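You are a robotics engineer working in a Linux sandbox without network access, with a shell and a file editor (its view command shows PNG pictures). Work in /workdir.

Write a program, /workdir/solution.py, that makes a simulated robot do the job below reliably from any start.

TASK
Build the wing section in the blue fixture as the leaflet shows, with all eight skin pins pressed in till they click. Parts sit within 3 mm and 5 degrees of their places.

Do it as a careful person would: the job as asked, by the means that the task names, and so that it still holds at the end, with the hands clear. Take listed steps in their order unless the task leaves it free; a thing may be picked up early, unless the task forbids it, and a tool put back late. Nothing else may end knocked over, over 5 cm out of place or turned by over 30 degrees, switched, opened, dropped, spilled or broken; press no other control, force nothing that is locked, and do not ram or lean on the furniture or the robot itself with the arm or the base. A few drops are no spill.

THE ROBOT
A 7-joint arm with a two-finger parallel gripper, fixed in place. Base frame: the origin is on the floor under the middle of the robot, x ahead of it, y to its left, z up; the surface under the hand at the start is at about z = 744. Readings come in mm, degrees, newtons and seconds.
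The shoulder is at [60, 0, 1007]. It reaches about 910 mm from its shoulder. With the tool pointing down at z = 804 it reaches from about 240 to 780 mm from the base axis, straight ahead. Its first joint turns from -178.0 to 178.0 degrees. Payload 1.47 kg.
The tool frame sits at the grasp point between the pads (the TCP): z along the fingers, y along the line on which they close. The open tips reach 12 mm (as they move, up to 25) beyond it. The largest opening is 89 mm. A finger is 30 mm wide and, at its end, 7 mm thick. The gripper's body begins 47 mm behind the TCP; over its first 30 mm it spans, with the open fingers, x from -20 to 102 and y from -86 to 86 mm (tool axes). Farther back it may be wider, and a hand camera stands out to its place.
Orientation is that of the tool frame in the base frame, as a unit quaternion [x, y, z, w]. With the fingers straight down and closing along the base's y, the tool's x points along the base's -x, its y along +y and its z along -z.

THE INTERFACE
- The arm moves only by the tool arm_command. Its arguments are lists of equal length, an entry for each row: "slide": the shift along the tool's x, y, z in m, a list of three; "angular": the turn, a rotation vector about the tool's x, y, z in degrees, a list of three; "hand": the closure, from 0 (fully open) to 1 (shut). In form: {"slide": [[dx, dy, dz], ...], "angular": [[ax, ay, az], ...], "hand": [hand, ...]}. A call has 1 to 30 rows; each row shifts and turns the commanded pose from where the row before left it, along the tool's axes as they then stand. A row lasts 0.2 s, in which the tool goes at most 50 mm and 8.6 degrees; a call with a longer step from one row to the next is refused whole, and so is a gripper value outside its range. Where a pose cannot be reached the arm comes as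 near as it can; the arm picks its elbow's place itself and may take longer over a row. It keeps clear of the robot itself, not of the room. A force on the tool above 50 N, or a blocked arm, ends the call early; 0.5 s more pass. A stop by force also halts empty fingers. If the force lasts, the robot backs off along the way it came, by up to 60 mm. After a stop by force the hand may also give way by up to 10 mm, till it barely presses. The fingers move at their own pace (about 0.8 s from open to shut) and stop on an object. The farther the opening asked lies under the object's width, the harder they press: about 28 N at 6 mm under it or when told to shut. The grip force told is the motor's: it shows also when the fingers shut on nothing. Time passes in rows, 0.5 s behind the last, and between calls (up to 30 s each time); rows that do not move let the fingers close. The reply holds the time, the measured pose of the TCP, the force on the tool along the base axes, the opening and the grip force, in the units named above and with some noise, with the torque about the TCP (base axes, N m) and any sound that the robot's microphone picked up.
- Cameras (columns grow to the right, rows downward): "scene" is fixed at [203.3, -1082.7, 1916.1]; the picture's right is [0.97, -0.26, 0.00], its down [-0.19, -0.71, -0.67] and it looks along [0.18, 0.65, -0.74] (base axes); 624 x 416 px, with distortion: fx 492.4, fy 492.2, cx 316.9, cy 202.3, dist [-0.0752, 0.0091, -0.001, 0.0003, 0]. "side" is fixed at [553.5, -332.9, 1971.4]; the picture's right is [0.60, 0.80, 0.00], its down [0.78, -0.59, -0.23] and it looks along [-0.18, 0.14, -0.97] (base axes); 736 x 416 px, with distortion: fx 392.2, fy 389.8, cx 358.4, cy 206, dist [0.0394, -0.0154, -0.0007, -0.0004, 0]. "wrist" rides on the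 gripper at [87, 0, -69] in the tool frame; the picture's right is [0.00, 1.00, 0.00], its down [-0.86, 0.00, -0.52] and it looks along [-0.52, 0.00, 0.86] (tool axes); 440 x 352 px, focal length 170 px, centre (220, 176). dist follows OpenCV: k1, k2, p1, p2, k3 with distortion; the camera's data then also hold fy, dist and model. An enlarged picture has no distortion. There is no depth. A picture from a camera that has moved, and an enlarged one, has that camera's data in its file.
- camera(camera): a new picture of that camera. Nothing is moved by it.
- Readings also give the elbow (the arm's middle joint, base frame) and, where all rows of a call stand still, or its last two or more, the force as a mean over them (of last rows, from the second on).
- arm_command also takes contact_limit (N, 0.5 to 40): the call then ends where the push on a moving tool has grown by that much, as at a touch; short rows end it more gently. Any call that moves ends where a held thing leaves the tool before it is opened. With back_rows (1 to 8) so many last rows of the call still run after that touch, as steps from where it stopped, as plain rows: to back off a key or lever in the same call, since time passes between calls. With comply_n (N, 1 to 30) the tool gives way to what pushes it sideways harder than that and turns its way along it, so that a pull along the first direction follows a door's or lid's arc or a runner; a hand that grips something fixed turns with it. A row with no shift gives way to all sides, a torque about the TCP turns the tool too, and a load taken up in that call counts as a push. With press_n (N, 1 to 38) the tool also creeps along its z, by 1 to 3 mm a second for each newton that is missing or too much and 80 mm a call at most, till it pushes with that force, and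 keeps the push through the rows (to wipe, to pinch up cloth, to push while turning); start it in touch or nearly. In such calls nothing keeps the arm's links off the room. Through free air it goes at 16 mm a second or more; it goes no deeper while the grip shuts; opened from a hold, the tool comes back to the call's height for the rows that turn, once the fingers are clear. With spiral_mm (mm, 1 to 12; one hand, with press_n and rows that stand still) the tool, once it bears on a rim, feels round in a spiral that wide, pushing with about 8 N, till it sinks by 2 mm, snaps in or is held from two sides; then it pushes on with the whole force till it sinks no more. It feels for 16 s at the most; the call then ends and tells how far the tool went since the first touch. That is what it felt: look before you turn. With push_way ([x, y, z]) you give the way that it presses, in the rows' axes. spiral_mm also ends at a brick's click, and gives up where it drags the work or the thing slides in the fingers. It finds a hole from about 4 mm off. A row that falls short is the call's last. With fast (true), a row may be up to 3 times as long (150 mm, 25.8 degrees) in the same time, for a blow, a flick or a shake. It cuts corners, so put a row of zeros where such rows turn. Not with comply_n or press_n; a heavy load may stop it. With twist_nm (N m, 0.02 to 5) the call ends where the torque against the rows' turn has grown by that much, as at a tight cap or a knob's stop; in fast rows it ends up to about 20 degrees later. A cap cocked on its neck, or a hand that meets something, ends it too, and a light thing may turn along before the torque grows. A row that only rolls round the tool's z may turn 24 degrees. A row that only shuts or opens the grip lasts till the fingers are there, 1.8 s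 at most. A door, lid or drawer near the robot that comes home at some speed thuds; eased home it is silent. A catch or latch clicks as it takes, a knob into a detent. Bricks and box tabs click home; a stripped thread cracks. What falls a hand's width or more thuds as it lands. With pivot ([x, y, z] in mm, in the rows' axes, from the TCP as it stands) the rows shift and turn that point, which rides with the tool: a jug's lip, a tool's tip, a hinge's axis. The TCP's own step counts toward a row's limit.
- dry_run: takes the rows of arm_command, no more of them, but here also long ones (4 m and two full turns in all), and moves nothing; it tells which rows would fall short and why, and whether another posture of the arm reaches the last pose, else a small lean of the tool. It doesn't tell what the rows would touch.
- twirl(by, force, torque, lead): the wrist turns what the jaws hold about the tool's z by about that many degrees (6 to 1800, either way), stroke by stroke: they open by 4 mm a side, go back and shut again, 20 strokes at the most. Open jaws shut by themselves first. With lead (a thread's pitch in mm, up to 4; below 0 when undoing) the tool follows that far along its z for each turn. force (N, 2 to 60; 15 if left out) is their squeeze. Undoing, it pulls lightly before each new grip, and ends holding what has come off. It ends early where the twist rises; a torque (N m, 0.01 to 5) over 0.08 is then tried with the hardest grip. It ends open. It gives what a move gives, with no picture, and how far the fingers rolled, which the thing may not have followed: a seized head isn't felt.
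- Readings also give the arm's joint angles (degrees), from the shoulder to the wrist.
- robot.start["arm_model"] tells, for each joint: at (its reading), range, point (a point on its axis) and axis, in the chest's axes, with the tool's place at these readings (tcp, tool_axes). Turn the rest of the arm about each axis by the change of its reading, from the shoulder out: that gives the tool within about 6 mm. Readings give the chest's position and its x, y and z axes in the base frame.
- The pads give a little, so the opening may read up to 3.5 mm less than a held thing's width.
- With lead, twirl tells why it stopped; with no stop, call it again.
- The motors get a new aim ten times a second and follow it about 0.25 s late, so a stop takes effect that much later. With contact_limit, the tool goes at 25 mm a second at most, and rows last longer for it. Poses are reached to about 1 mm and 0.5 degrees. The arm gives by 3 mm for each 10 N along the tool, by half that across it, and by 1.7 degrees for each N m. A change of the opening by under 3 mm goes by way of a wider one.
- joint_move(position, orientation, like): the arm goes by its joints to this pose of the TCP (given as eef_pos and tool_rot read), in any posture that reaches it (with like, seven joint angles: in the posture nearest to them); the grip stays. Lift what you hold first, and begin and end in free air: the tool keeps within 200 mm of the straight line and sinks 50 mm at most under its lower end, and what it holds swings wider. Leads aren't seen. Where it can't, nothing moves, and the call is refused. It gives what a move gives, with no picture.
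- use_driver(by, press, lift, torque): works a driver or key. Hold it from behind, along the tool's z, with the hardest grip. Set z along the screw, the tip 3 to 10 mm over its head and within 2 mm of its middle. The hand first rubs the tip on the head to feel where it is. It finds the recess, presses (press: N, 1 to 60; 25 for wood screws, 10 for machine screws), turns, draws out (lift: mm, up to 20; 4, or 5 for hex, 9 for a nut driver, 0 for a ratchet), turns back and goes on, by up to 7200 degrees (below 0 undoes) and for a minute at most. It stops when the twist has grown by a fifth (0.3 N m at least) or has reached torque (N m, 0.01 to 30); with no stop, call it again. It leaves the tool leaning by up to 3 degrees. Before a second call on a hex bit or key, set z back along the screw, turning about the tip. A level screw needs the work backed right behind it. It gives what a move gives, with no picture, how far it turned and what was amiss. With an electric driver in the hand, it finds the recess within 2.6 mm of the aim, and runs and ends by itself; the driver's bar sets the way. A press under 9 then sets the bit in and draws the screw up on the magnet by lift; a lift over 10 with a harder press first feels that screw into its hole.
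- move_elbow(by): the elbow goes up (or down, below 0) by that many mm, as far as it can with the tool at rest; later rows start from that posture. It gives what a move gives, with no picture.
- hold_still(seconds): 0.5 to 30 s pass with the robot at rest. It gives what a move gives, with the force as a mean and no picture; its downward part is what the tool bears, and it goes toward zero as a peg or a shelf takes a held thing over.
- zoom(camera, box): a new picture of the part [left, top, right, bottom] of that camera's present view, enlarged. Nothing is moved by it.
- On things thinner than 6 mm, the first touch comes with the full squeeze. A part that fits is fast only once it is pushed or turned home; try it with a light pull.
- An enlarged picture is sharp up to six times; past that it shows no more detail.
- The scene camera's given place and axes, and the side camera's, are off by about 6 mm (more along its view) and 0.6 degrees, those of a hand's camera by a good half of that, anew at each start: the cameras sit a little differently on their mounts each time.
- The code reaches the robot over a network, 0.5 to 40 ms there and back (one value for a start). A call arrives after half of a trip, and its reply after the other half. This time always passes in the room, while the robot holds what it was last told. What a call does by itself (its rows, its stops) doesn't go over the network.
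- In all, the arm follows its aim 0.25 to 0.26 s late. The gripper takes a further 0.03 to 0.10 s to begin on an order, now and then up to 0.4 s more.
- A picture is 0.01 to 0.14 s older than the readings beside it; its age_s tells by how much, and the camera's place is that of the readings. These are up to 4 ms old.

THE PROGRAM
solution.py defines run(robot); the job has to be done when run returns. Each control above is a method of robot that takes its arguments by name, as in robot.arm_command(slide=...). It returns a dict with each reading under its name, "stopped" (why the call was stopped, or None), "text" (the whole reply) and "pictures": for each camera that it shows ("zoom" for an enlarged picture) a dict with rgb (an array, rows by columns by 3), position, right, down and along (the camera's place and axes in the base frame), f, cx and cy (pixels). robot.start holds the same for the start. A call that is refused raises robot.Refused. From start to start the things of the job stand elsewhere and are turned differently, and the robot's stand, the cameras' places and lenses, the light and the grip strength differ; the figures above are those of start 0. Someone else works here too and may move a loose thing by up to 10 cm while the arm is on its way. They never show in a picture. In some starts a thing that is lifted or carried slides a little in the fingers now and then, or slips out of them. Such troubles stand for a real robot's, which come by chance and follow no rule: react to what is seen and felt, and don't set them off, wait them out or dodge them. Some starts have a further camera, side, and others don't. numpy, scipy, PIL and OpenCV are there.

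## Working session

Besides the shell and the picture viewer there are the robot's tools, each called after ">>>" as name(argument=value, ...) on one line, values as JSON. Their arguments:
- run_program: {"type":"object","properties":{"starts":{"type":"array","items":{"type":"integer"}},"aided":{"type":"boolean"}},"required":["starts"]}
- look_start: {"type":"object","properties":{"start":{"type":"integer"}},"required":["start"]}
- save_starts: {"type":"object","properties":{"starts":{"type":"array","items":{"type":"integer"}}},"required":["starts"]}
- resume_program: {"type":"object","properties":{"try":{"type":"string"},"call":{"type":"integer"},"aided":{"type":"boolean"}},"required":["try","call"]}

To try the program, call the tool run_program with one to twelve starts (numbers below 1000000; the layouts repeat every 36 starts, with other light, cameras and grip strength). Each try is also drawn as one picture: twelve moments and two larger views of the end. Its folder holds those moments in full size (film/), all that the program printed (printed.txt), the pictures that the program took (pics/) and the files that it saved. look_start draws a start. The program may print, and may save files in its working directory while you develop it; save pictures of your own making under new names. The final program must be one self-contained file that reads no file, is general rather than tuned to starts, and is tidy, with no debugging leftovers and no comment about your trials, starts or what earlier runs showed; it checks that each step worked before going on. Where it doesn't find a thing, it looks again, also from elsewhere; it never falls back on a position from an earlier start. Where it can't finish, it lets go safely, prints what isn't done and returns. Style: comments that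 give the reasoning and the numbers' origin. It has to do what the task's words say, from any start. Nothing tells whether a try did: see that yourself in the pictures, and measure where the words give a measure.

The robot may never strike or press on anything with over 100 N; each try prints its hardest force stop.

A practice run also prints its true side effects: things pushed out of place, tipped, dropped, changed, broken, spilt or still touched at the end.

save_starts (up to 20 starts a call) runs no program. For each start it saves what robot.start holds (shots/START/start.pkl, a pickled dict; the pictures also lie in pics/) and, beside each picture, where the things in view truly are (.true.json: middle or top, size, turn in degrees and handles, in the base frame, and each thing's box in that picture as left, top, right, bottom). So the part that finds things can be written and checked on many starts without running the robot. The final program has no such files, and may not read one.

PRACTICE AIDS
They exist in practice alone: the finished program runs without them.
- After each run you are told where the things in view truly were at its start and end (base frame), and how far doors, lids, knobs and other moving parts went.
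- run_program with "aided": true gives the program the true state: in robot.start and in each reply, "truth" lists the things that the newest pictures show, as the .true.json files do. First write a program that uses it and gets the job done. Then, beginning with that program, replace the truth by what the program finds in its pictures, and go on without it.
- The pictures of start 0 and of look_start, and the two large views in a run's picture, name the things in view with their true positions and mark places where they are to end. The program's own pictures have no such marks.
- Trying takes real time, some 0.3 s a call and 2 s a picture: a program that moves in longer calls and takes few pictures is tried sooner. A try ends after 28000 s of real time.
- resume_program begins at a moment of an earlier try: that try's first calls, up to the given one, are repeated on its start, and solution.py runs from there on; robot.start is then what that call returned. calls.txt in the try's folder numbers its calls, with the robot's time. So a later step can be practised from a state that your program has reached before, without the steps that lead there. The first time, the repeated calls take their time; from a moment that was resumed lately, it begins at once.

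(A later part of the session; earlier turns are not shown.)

View /workdir/pics/s1.png

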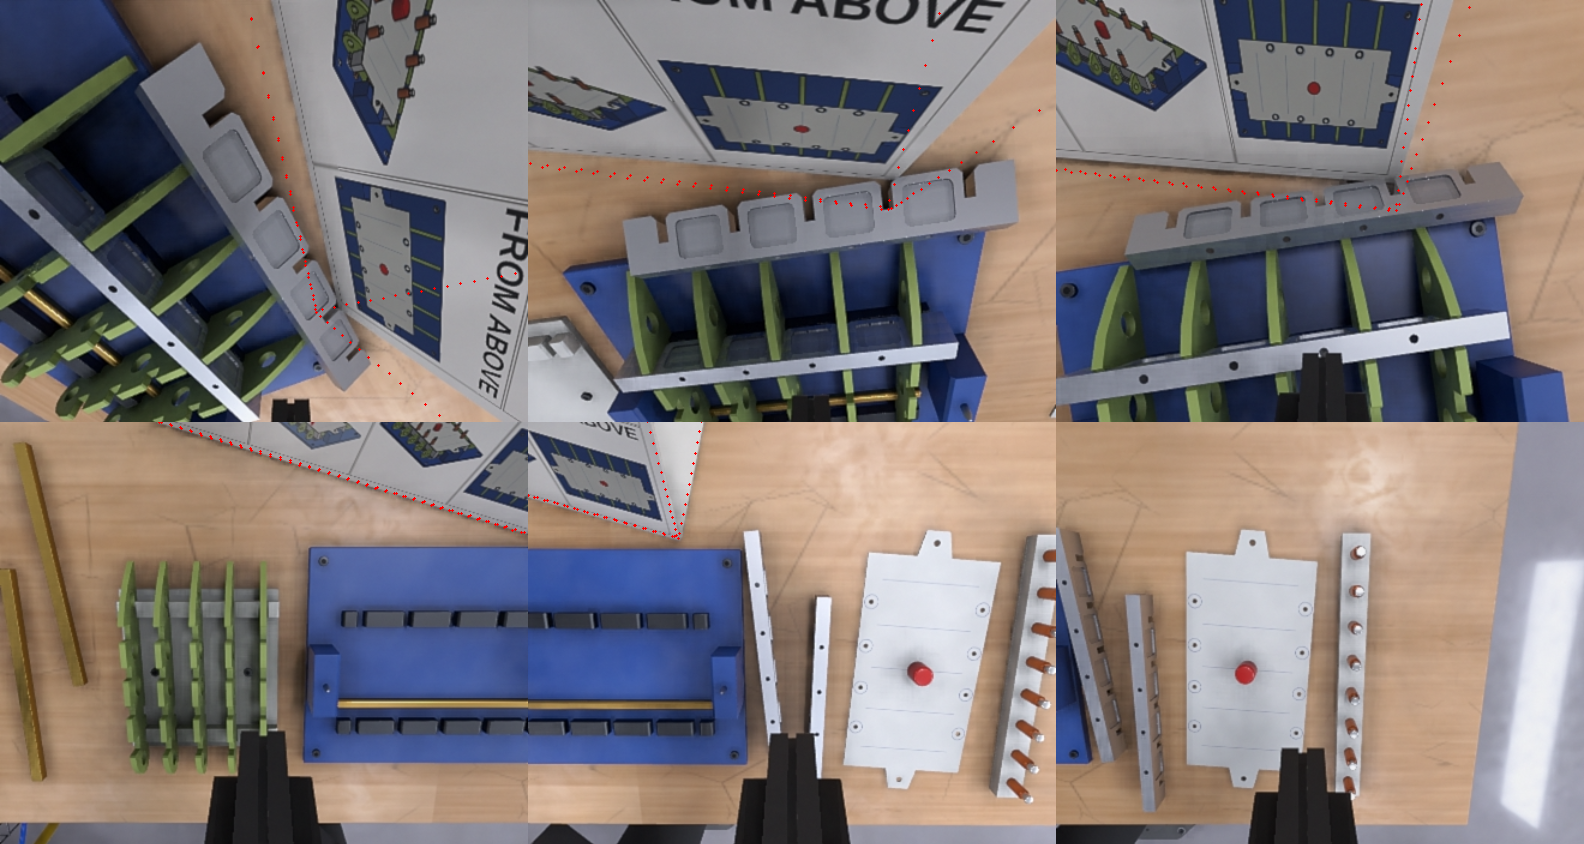

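```bash
cd /workdir && ls src dev | head -80 && wc -l src/* && cat dev/build.sh
```

```text
dev:
a2.py
aided.py
ba.py
base.py
bias.py
build.sh
c1.py
c2.py
c3.py
cal.pkl
cal.py
collect.py
devtools.py
ed.py
f1.py
f2.py
f3.py
f4.py
f5.py
f6.py
f7.py
f8.py
h2.py
h3.py
h4.py
h5.py
holds.py
hunts.py
l1.py
l2.py
l3.py
l4.py
last.py
lg.sh
lib.py
m1.py
m2.py
m3.py
m4.py
mc.py
nat.py
nb.py
rh.py
rolls.py
scores.py
sheet.py
slides.py
t1.py
t2.py
t3.py
t4.py
t5.py
t6.py
t7.py
t8.py
t9.py
tools.py
u1.py
u10.py
u11.py
u12.py
u2.py
u3.py
u4.py
u5.py
u6.py
u7.py
u9.py
v1.py
v10.py
v2.py
v3.py
v4.py
v5.py
v6.py
v7.py
v8.py
v9.py
x_both.py
    16 src/00_head.py
   154 src/10_geometry.py
   260 src/20_models.py
   348 src/30_vision.py
   125 src/40_arm.py
   347 src/50_scene.py
   680 src/60_job.py
  1930 total
#!/bin/bash
cd /workdir
if [ "$1" = final ]; then for f in src/*.py; do cat $f; echo; echo; done | grep -v '#DEV' | python3 -c "
import sys,re; s=sys.stdin.read(); sys.stdout.write(re.sub(r'\n{4,}','\n\n\n',s).rstrip()+'\n')" > solution.py
else for f in src/*.py dev/devtools.py $1; do cat $f; echo; echo; done > solution.py; fi
python3 -c "import time;t=time.time();import solution;print('ok',round(time.time()-t,1))"; wc -l solution.py
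```

```bash
cd /workdir && cat src/00_head* src/10_geometry* src/20_models*
```

```text
"""Builds the leaflet's wing section in the blue fixture: five ribs, two spars, two stringers, the skin, eight pins.

Everything is located by fitting edge models of the kit to pictures of the hand camera. The camera is calibrated
on the fixture first, so that its errors cancel between the place where a part is taken and its seat. Each part
is measured where it lies and again in the fingers, is lowered by touch, and is inspected before the next one.
A part that was moved or has slipped is searched for and taken as it lies.
"""
from copy import copy
from functools import lru_cache
from itertools import chain, islice, product

import cv2
import numpy as np
from numpy.linalg import inv, norm
from scipy import ndimage
from scipy.spatial.transform import Rotation
# ---------------------------------------------------------------- poses and shapes
# Lengths are in mm and angles in degrees. A pose is a 4 x 4 matrix.


def pose(p=(0, 0, 0), R=None):
    T = np.eye(4)
    T[:3, 3] = p
    if R is not None:
        T[:3, :3] = R
    return T


def shift(x=0.0, y=0.0, z=0.0):
    return pose((x, y, z))


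def turn(axis, angle):
    T, c, s = np.eye(4), np.cos(np.radians(angle)), np.sin(np.radians(angle))
    i, j = {"x": (1, 2), "y": (2, 0), "z": (0, 1)}[axis]
    T[i, i], T[i, j], T[j, i], T[j, j] = c, -s, s, c
    return T


def nudge(d):
    """The pose for a shift d[:3] and a rotation vector d[3:]; also for many at once."""
    T = np.zeros(d.shape[:-1] + (4, 4))
    T[..., :3, :3] = Rotation.from_rotvec(d[..., 3:].reshape(-1, 3), degrees=True).as_matrix().reshape(d.shape[:-1] + (3, 3))
    T[..., :3, 3], T[..., 3, 3] = d[..., :3], 1
    return T


def offset(A, B):
    """Shift and rotation vector that lead from pose A to pose B, in A's axes."""
    D = inv(A) @ B
    return np.r_[D[:3, 3], Rotation.from_matrix(D[:3, :3]).as_rotvec(degrees=True)]


def apply(T, points):
    return np.asarray(points, float) @ T[:3, :3].T + T[:3, 3]


def heading(v):
    return np.degrees(np.arctan2(v[..., 1], v[..., 0]))


def slant(v):
    """The angle between a unit vector and the vertical."""
    return np.degrees(np.arccos(np.clip(v[..., 2], -1, 1)))


def level(T):
    """The level frame at a pose's origin, with the same heading."""
    return pose(T[:3, 3]) @ turn("z", heading(T[:, 0]))


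def unit(v):
    return v / np.maximum(norm(v, axis=-1, keepdims=True), 1e-9)


def frame_along(p, z):
    """Some frame at p with this z axis."""
    x = unit(np.cross(np.eye(3)[np.argmin(abs(z))], z))
    return pose(p, np.c_[x, np.cross(z, x), z])


def circle(u, v, r, n=20):
    a = np.arange(n) * 2 * np.pi / n
    return np.c_[u + r * np.cos(a), v + r * np.sin(a)]


def rectangle(x, y):
    return np.array([(-x, -y), (x, -y), (x, y), (-x, y)], float)


def prism(outline, axis, lo, hi, taper=1.0):
    """Faces (corners, normal) and edges (two ends, two normals) of an outline drawn out along an axis."""
    flat = np.array(outline, float)
    ends = [np.insert(flat, axis, lo, axis=1), np.insert(taper * flat, axis, hi, axis=1)]
    e = np.eye(3)[axis]
    sides = unit(np.cross(np.roll(ends[0], -1, 0) - ends[0], ends[1] - ends[0]))
    sides *= np.sign(np.sum(sides * (ends[0] - ends[0].mean(0)) * norm(np.roll(flat, -1, 0) - flat, axis=1)[:, None]))
    faces, edges = [(ends[0], -e), (ends[1], e)], []
    for i, n in enumerate(sides):
        j = (i + 1) % len(flat)
        faces.append((np.array([ends[0][i], ends[0][j], ends[1][j], ends[1][i]]), n))
        edges += [(ends[0][i], ends[0][j], n, -e), (ends[1][i], ends[1][j], n, e),
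                  (ends[0][i], ends[1][i], n, sides[i - 1])]
    return faces, edges


def box(x0, x1, y0, y1, z0, z1):
    return prism([(x0, y0), (x1, y0), (x1, y1), (x0, y1)], 2, z0, z1)


def cone(z0, z1, r0, r1, n=14):
    return prism(circle(0, 0, r0, n), 2, z0, z1, r1 / r0)


def mark(outline, axis, level, side=1):
    """A line drawn on a face, such as a hole's rim: edges without faces."""
    ring = np.insert(np.array(outline, float), axis, level, axis=1)
    n = side * np.eye(3)[axis]
    return [], [(a, b, n, n) for a, b in zip(ring, np.roll(ring, -1, 0))]


def placed(pieces, T):
    """The same (colour, prism) pairs, moved to the pose T."""
    R = T[:3, :3]
    return [(colour, ([(apply(T, corners), R @ n) for corners, n in faces],
                      [(apply(T, a), apply(T, b), R @ n1, R @ n2) for a, b, n1, n2 in edges]))
            for colour, (faces, edges) in pieces]


PAINTS = (None, "blue", "green", "gold", "orange", "red", "white", "grey", "polished", "black")
SKYWARD = 0.6  # a polished face looks grey only if its normal points up this much; otherwise it mirrors the bench


class Shape:
    """A body as the camera sees it: its faces, and points along its edges."""

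    def __init__(self, pieces, step=4.0):
        """pieces: (colour, prism) pairs; a piece without a colour only hides what lies behind it."""
        faces = [(corners, n, PAINTS.index(colour)) for colour, (faces, _) in pieces for corners, n in faces]
        self.corners = np.vstack([corners for corners, _, _ in faces])
        self.starts = np.cumsum([0] + [len(corners) for corners, _, _ in faces])
        self.normals, self.paints = np.array([n for _, n, _ in faces]), np.array([colour for _, _, colour in faces])
        rows, colours = [], []
        for colour, (_, edges) in pieces:
            for a, b, n1, n2 in edges if colour else []:
                count = max(1, round(norm(b - a) / step))
                for s in (np.arange(count) + 0.5) / count:
                    rows.append((a + s * (b - a), unit(b - a), n1, n2))
                    colours.append(colour)
        self.points, self.tangents, self.n1, self.n2 = np.array(rows).reshape(-1, 4, 3).transpose(1, 0, 2)
        self.colours = np.array(colours)
        bend = np.sum(self.n1 * self.n2, 1)
        self.distinct = (bend < 0.87) | (bend > 0.9999)  # a bend of over 30 degrees, or a drawn line

    def outline(self, k, C, up):
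        """Of the edge points k, at the pose or poses C in a camera's frame whose vertical is `up`: their places,
        whether they bound the body's colour, whether both their faces show, and the way out of the colour."""
        R = np.swapaxes(C[..., :3, :3], -1, -2)
        Q, N1, N2 = self.points[k] @ R + C[..., None, :3, 3], self.n1[k] @ R, self.n2[k] @ R
        front1, front2 = np.sum(Q * N1, -1) < 0, np.sum(Q * N2, -1) < 0
        matt = self.colours[k] != "polished"
        plain1, plain2 = front1 & (matt | (N1 @ up > SKYWARD)), front2 & (matt | (N2 @ up > SKYWARD))
        out = np.where((front1 & front2)[..., None], np.where(plain1[..., None], N2, N1), N1 + N2)
        return Q, plain1 != plain2, front1, front2, out

    def placed(self, T):
        moved = copy(self)
        moved.corners, moved.points = apply(T, self.corners), apply(T, self.points)
        moved.normals, moved.tangents, moved.n1, moved.n2 = (v @ T[:3, :3].T for v in (self.normals, self.tangents, self.n1, self.n2))
        return moved
# ---------------------------------------------------------------- the kit
# All sizes were measured in close-up pictures. The fixture's frame lies on top of its plate, midway
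# between the dowels: x runs from the ribs' noses (the brass bar's side) to their tails, y along the span.

STATIONS = (-96, -48, 0, 48, 96)  # the combs' slots
HOLES = (-72, -24, 24, 72)  # the pin holes along a spar
PLATE = [("blue", box(-109.6, 131.6, -149.5, 149.5, -12, 0))]
PLATE += [("blue", prism([(s * 123.2, 0), (s * 148, 0), (s * 148, 50), (s * 125.9, 50), (s * 123.2, 47.3)], 0, -31.9, 31.9))
          for s in (-1, 1)]
TEETH = [("grey", prism([(a, 0), (b, 0), (b, 8), (b - 1.3, 11.8), (a + 1.3, 11.8), (a, 8)], 0, x - 7.9, x + 7.9))
         for x in (-60, 60) for a, b in zip((-115,) + tuple(y + 3.7 for y in STATIONS), tuple(y - 3.7 for y in STATIONS) + (115,))]
FIXTURE = Shape(PLATE + TEETH + [(None, box(-39, -29, -116, 116, 0, 7))], step=5)


def notch(x, half, floor):
    """A notch in a rib's top edge, with its lead-in chamfers, from tail to nose."""
    return [(x + half + 1.45, 50), (x + half, 48), (x + half, floor), (x - half, floor), (x - half, 48), (x - half - 1.45, 50)]


RIB_OUTLINE = ([(-102.8, 16), (-99.8, 6.7), (-94.6, 1.9), (-88, 0), (-39.6, 0), (-39.6, 8.7), (-28.4, 8.7), (-28.4, 0),
                (127.8, 0), (127.8, 5), (117, 17), (103, 29.5), (85.6, 42.2)]
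               + notch(60, 7.5, 32) + notch(20, 6.4, 38) + notch(-20, 6.4, 38) + notch(-60, 7.5, 32)
               + [(-81.7, 45.8), (-94, 36.9), (-100.8, 25.8)])
RIB_HOLES = ((-84, 20.7, 8.4), (0, 21, 10.3), (39, 21, 10.3), (90, 17, 8.4))
RIB_BODY = [("green", prism(RIB_OUTLINE, 1, -2.95, 2.95))]
RIB_BODY += [("green", mark(circle(*hole, n=12), 1, 2.95 * s, s)) for hole in RIB_HOLES for s in (-1, 1)]

SPAR_OUTLINE = [(-122, 36), (-122, 0)] + [(x + dx, z) for x in STATIONS for dx, z in ((-3.5, 0), (-3.5, 18), (3.5, 18), (3.5, 0))]
SPAR_OUTLINE += [(122, 0), (122, 36)]
SPAR_BODY = [("polished", prism(SPAR_OUTLINE, 1, -7.05, 7.05))] + [("polished", mark(circle(x, 0, 2.5, 8), 2, 36)) for x in HOLES]

STRINGER_BODY = [("gold", box(-122, 122, -6, 6, -6, 6))]

SKIN_OUTLINE = [(s * x, s * y) for s in (-1, 1) for x, y in ((122, -69), (122, -18), (148, -12), (148, 12), (122, 18), (122, 69))]
SKIN_BODY = [("white", prism(SKIN_OUTLINE, 2, 0, 3)), ("red", prism(circle(0, 0, 10.9), 2, 3, 27))]
SKIN_BODY += [("white", mark(circle(x, y, 2.6, 8), 2, 3)) for x in HOLES for y in (-60, 60)]
SKIN_BODY += [("white", mark(circle(x, 0, 3.5, 10), 2, 3)) for x in (-136, 136)]

# A pin's origin is its shoulder, which ends up on the skin.
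PIN_BODY = [("grey", cone(-13.9, -10.8, 0.7, 2)), ("grey", cone(-10.8, 0, 2, 2)), ("orange", cone(0, 26.1, 5.95, 5.95, 20)),
            ("orange", cone(26.1, 28.1, 5.95, 4.35)), ("grey", cone(28.1, 34.1, 3, 3)), ("grey", cone(34.1, 36.7, 4.45, 4.45))]

# The rib rack and the pin bar have their origins on the bench; SLOTS and SOCKETS are what stands in them.
SLOTS = [shift(0, y, 8) for y in (-68, -34, 0, 34, 68)]
TEETH_TOP = 21.5
RACK_BODY = [("white", box(-79.6, 99.8, -83.9, 83.9, 0, 8))]
RACK_BODY += [("white", box(x - 7.9, x + 7.9, max(y - 13.5, -84), min(y + 13.5, 84), 8, TEETH_TOP))
              for x in (-60, 80) for y in (-85, -51, -17, 17, 51, 85)]
SOCKETS = [shift(36 * (i - 3.5), 0, 20.3) for i in range(8)]
BAR_BODY = [("white", box(-146, 146, -14, 14, 0, 20.3))]
RACK, BAR = Shape(RACK_BODY), Shape(BAR_BODY)
BENCH = Shape([(None, box(-1500, 1500, -1500, 1500, -10, 0))])
DOWELS = Shape([(None, prism(circle(0, y, 3, 8), 2, 50, 64)) for y in (-136, 136)])
# The leaflet's board, 420 x 300, leans back by 30 degrees from its front edge (the origin).
STAND = Shape([("white", prism([(0, 0), (0, 5), (148, 266), (175, 266), (175, 0)], 1, -210, 210))], step=10)


def tip_depth(gap):
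    """How far the finger tips reach beyond the TCP: they swing on 55 mm links, from 25 to 12 when wide open."""
    return np.sqrt(55 ** 2 - (gap / 2 - 8.85) ** 2) - 30


@lru_cache(maxsize=None)
def hand_shape(gap):
    """The gripper in the tool's frame: the body, the box on its back, the wrist, the finger plates and their links."""
    g, tip, wide = gap / 2, tip_depth(gap), 53 + 0.37 * gap
    pieces = [box(-30, 30, -wide, wide, -90, -47), box(-38, 38, -wide, wide, -160, -90), box(-53, 0, -17, 17, -113, -76),
              box(-50, 50, -50, 50, -300, -160)]
    # Lines across the broad faces, so that a standing pin can't get in between the edges unnoticed.
    lines = [(10, wide, -47), (20, wide, -47), (53, 17, -88), (53, 17, -100)] + [(30, wide, z) for z in (-58, -69, -80)]
    pieces += [mark(rectangle(x, y), 2, z) for x, y, z in lines + [(38, wide, z) for z in range(-150, -90, 12)]]
    link = [(g, tip - 7), (g + 13.5, tip - 7), (g + 14, tip - 35), (g + 18, tip - 48), (wide, -47), (g, -47)]
    for s in (-1, 1):
        pieces += [box(-15.5, 15.5, s * g, s * (g + 7.5), tip - 40, tip), prism([(s * y, z) for y, z in link], 0, -10, 10)]
    return Shape([("black", piece) for piece in pieces], step=3)


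CAMERA_HOUSING = Shape([("black", box(70, 102, -25, 25, -100, -58))], step=6)


def hand_points(T, gap):
    """Points all over the hand at the pose T, to test its room with."""
    return apply(T, np.vstack([hand_shape(round(gap)).points, CAMERA_HOUSING.points]))


def fingers_down(width=0):
    """The tool's pose with the tips at the origin, when the fingers are that far apart."""
    return turn("x", 180) @ shift(z=-tip_depth(width))


class Grip:
    """A way to hold a part: the tool's pose T in the part's frame, and the width between the pads."""

    def __init__(self, T, width, cost, sink=0, drag=False):
        self.T, self.width, self.cost = T, width, cost
        self.start, self.span = T, width  # the pose that the open hand comes to, and what lies between its fingers
        self.sink = sink  # it goes this much deeper if nothing stops it
        self.drag = drag  # too weak or too far off balance to lift the part
        self.way = None  # the heading in which a poke pushes
        self.topple = False  # it holds the part upside down, only to lay it on its side


def top_grips(x, floor, yaw, width, cost, tilts=(0, 10, -10, 20, -20, 30, -30), drag=False):
    """Grips from above: the pads are at x along the part and reach down to the height `floor`.

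    The camera is on the part's +x side before the turn by yaw. Tilted grips reach farther.
    """
    return [Grip(shift(x, 0, floor + 15.5 * abs(np.sin(np.radians(tilt)))) @ turn("z", yaw) @ turn("y", tilt) @ fingers_down(width),
                 width, cost, drag=drag) for tilt in tilts]


def rolled_grips(x, top, width, cost, most, tilts):
    """Grips that come down at an angle to a part's sides and turn it about its bottom edge as they shut.

    They stand up a part that leans; the pads slide readily, as their friction cone is only about 20 degrees wide.
    The open tips must pass the top edge by `overlap`.
    """
    grips = []
    for roll, overlap in ((12, 22), (12, 14), (22, 14), (30, 12), (30, 7), (40, 12), (40, 7)):
        if roll > most:
            break
        span = width * np.cos(np.radians(roll)) + 2 * top * np.sin(np.radians(roll))
        floor = top * np.cos(np.radians(roll)) - overlap - (25 - tip_depth(span + 7))
        for yaw, side in ((0, 1), (0, -1), (180, 1), (180, -1)):
            for grip in top_grips(x, floor, yaw, width, cost + roll / 6 + 12 / overlap + (yaw > 0) * np.sign(x) / 2, tilts):
                grip.start, grip.span = turn("x", side * roll) @ grip.T, span
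                grips.append(grip)
    return grips


def corner_grip(T, tilt, width, cost):
    """A grip for a part that has fallen over with T's x axis down; the pads' corners reach down to T's origin.

    The fingers lean by `tilt` from the part's own vertical, so they can both take it and stand it up.
    """
    return Grip(T @ turn("y", -tilt) @ shift(-15.5) @ turn("z", 180) @ fingers_down(width), width, cost, sink=2)


DRAG_TILTS = (0, 25, -25, 45, -45)  # a hand that leans far draws in what lies at the end of its reach


def side_grips(x, half, width, cost, tilts=(0, 25, -25), drag=False):
    """Grips across the height of a part that lies on its side, the tips 1 mm short of the bench."""
    return [Grip(shift(0, 0, width / 2) @ turn("x", 90 * s) @ grip.T, width, cost, drag=drag)
            for s in (1, -1) for yaw in (0, 180) for grip in top_grips(x, 1 - half, yaw, width, cost, tilts)]


def bottom_grips(places, top, floors, width):
    """Grips on the bottom edge of a part that has landed on its top."""
    over, grips = shift(z=top) @ turn("x", 180), []
    for x, cost in places:
        grips += [grip for floor in floors for yaw in (0, 180) for grip in top_grips(x, floor, yaw, width, cost + floor / 20, (0, 20, -20))]
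        grips += rolled_grips(x, top, width, cost + 1, 40, (0, 15, -15))
    for grip in grips:
        grip.T, grip.start, grip.topple = over @ grip.T, over @ grip.start, True
    return grips


def pokes(part):
    """Not grips at all, but places beside a part from which the shut fingers can push it.

    Leaning over it they draw in what is out of reach; with a corner they push a pin along what it has rolled against.
    """
    points, grips = apply(part.T, part.kind.shape.points[::2]), []
    for yaw in range(0, 360, 15):
        at = shift(*part.middle()[:2], points[:, 2].min() + 2) @ turn("z", heading(part.T[:, part.kind.axis]) + yaw)
        x, y, z = apply(inv(at), points).T
        ahead, rear = abs(y) < 22, np.argmin(x)
        if x[ahead].min() > -35:
            options = [(shift(np.min((x - z * np.tan(np.radians(tilt)))[ahead]) - 7, aside), tilt)
                       for tilt in (0, 20, 35, 50) for aside in ((0, y[rear] + 9, y[rear] - 9) if part.kind is PIN else (0,))]
        else:  # from its end a long part goes straight only before the flat of a finger
            options = [(shift(x[rear] - 19) @ turn("z", side) @ shift(back), tilt)
                       for side in (90, -90) for back in (15, 5) for tilt in (0, 20, 35) if yaw % 180 == 0]
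        if part.kind is PIN:
            options += [(shift(x[rear] - 19, y[rear] + side * lap) @ turn("z", 90 * side), 0) for side in (1, -1) for lap in (2, 5)]
        for corner, tilt in options:
            grips.append(corner_grip(inv(part.T) @ at @ corner, -tilt, 0, 9 + 3 * (x[ahead].min() < -35)))
            grips[-1].sink, grips[-1].drag, grips[-1].way = 0, True, heading(at[:, 0])
    return grips


class Kind:
    """What the program knows about one sort of part."""

    def __init__(self, name, body, colour, grips, handles, seats, turns, lead, top, early=0.0, rolls=(0,), axis=0, step=3.0):
        self.name, self.shape, self.colour = name, Shape(body, step), colour
        self.grips = grips  # to put it in with
        self.handles = handles  # only to move it about on the bench
        self.seats = seats  # in the fixture's frame
        self.turns = [turn("z", a) for a in turns]  # turns about the vertical that leave it the same
        self.rolls, self.axis = rolls, axis  # the same about its long axis (0: x, 2: z)
        self.lead = lead  # from first meeting its guides to its seat
        self.top = top  # where it can be pressed on
        self.early = early  # it stands by itself this far above its seat and can be pushed home from there
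        self.proof = 0.5 if axis else 0.6  # a fit that scores more is real; a pin's few edge points score less
        self.middle = self.shape.points[self.shape.colours == colour].mean(0)
        self.ridge = np.array([(x, 0, top) for x in (range(-100, 101, 2) if axis == 0 else [0])])


def rib_kind():
    """Held 25 mm behind its middle, a rib shows its tail to the camera. Lying flat, it can be held by the middle tooth."""
    grips = [grip for x, floor, cost in ((25, 24, 0), (5, 24, 1), (45, 24, 1), (-15, 24, 1.5), (-40, 24, 2), (25, 39, 3),
                                         (-15, 39, 4), (70, 14, 4), (-78, 14, 5), (100, 8, 7))
             for yaw in (0, 180) for grip in top_grips(x, floor, yaw, 6, cost + yaw / 180)]
    grips += [grip for x, top, cost in ((25, 50, 0), (0, 50, 0.5), (-25, 50, 1), (-85, 42, 4), (100, 36, 6))
              for grip in rolled_grips(x, top, 6, cost + 1, 22, (0, 15, -15))]
    grips += [corner_grip(shift(0, s * depth, 39.5 + (5 + depth) * np.tan(np.radians(tilt))) @ turn("z", 90 * s), tilt, 27.2, cost)
              for s in (1, -1) for depth, tilt, cost in ((2, 30, 2), (2, 40, 2.5), (0, 50, 4.5))]
    handles = [grip for x in (10, 0, 25, -15, 40, -30, 54, -44, 68, -58) for grip in side_grips(x, 3, 50, ((x - 10) / 25) ** 2)]
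    handles += bottom_grips([(x, abs(x - 10) / 25) for x in (10, 35, -15, 60, -55, 85, -75)], 50, (24, 39), 6)
    return Kind("rib", RIB_BODY, "green", grips, handles, [shift(0, y, 0) for y in STATIONS], (0,), lead=12, top=50)


def spar_kind():
    """At 24 mm from the middle the fingers go down between two ribs and the camera sees the spar's end.

    From about 70 mm off the middle its weight begins to turn it between the pads.
    """
    grips = [grip for x in range(-78, 79, 6) for floor in (10, 19) for s in (1, -1)
             for grip in top_grips(x, floor, 90 - 90 * s, 14, (x / 40) ** 2 + (s * x < 20) + (floor - 10) / 10)]
    grips += [grip for x in (-72, -48, -24, 0, 24, 48, 72) for grip in rolled_grips(x, 36, 14, (x / 40) ** 2, 40, (0, 15, -15, 30, -30))]
    handles = [grip for x in (0, 24, -24, 48, -48) for grip in side_grips(x, 7, 36, (x / 24) ** 2)]
    handles += bottom_grips([(x, (x / 40) ** 2) for x in (0, 24, -24, 66, -66)], 36, (19, 26), 14)
    handles += [grip for x in (-124, -110, -90, -70, 70, 90, 110, 124)
                for grip in side_grips(x, 7, 36, 6 + abs(x) / 50, DRAG_TILTS, drag=True)]
    handles += [grip for x in (-112, -96, -48, 0, 48, 96, 112) for floor in (10, 29) for yaw in (0, 180)
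                for grip in top_grips(x, floor, yaw, 14, abs(x) / 50 + floor / 15, DRAG_TILTS, drag=True)]
    return Kind("spar", SPAR_BODY, "polished", grips, handles, [shift(x, 0, 14) @ turn("z", 90) for x in (60, -60)], (0, 180),
                lead=36, top=36, early=20)


def stringer_kind():
    grips = [grip for x in (-78, -66, -48, -24, 0, 24, 48, 66, 78) for s in (1, -1)
             for grip in top_grips(x, -3.5, 90 - 90 * s, 12, (x / 50) ** 2 + 2 * (s * x < 20))]
    handles = [grip for x in (-124, -112, -96, -48, 0, 48, 96, 112, 124) for floor in (-3.5, 3) for yaw in (0, 180)
               for grip in top_grips(x, floor, yaw, 12, abs(x) / 50 + 3 * (floor > 0), DRAG_TILTS, drag=True)]
    return Kind("stringer", STRINGER_BODY, "gold", grips, handles, [shift(x, 0, 44) @ turn("z", 90) for x in (20, -20)], (0, 180),
                lead=12, top=6, rolls=(0, 90, 180, 270))


def skin_kind():
    grips = [grip for yaw in range(0, 360, 30) for grip in top_grips(0, 7, yaw, 22, 0.5 * (yaw % 180 > 0))]
    return Kind("skin", SKIN_BODY, "white", grips, [], [shift(0, 0, 50) @ turn("z", 90)], (0, 180), lead=14, top=3, step=4)


def pin_kind():
    grips = [grip for yaw in range(0, 360, 45) for grip in top_grips(0, 5, yaw, 12, 0)]
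    grips += [corner_grip(shift(5, 0, z), tilt, 12, 2) for tilt, z in ((30, 17), (40, 20))]
    # One that has rolled against something is taken near one end, or between both ends by the edge of the pads.
    ways = [(x, 0, 0, 0, 12, abs(x - 13) / 8) for x in (13, 24, 2, 33, -7)] + [(-19, 0, 0, 0, 4, 5), (47, 0, 0, 0, 9, 5)]
    ways += [(11.5, y, 90 + skew, 0, 51, 4 + abs(y) / 4 + abs(skew) / 5) for y in (0, 7, -7, 10, -10, 13, -13) for skew in (0, 12, -12)]
    ways += [(12, 0, yaw, tilt, width, cost) for yaw, width, cost in ((0, 12, 0), (90, 51, 4)) for tilt in (25, -25, 45, -45)]
    handles = [Grip(turn("y", -90) @ shift(x, y, -5) @ turn("z", yaw + half) @ turn("y", tilt) @ shift(-15.5 * np.sign(tilt))
                    @ fingers_down(width), width, cost) for x, y, yaw, tilt, width, cost in ways for half in (0, 180)]
    return Kind("pin", PIN_BODY, "orange", grips, handles, [shift(x, y, 53) for y in HOLES[::-1] for x in (60, -60)], range(0, 360, 45),
                lead=14, top=37, early=4, rolls=range(0, 360, 2), axis=2, step=1.5)


STEPS = RIB, SPAR, STRINGER, SKIN, PIN = rib_kind(), spar_kind(), stringer_kind(), skin_kind(), pin_kind()  # the leaflet's order
```

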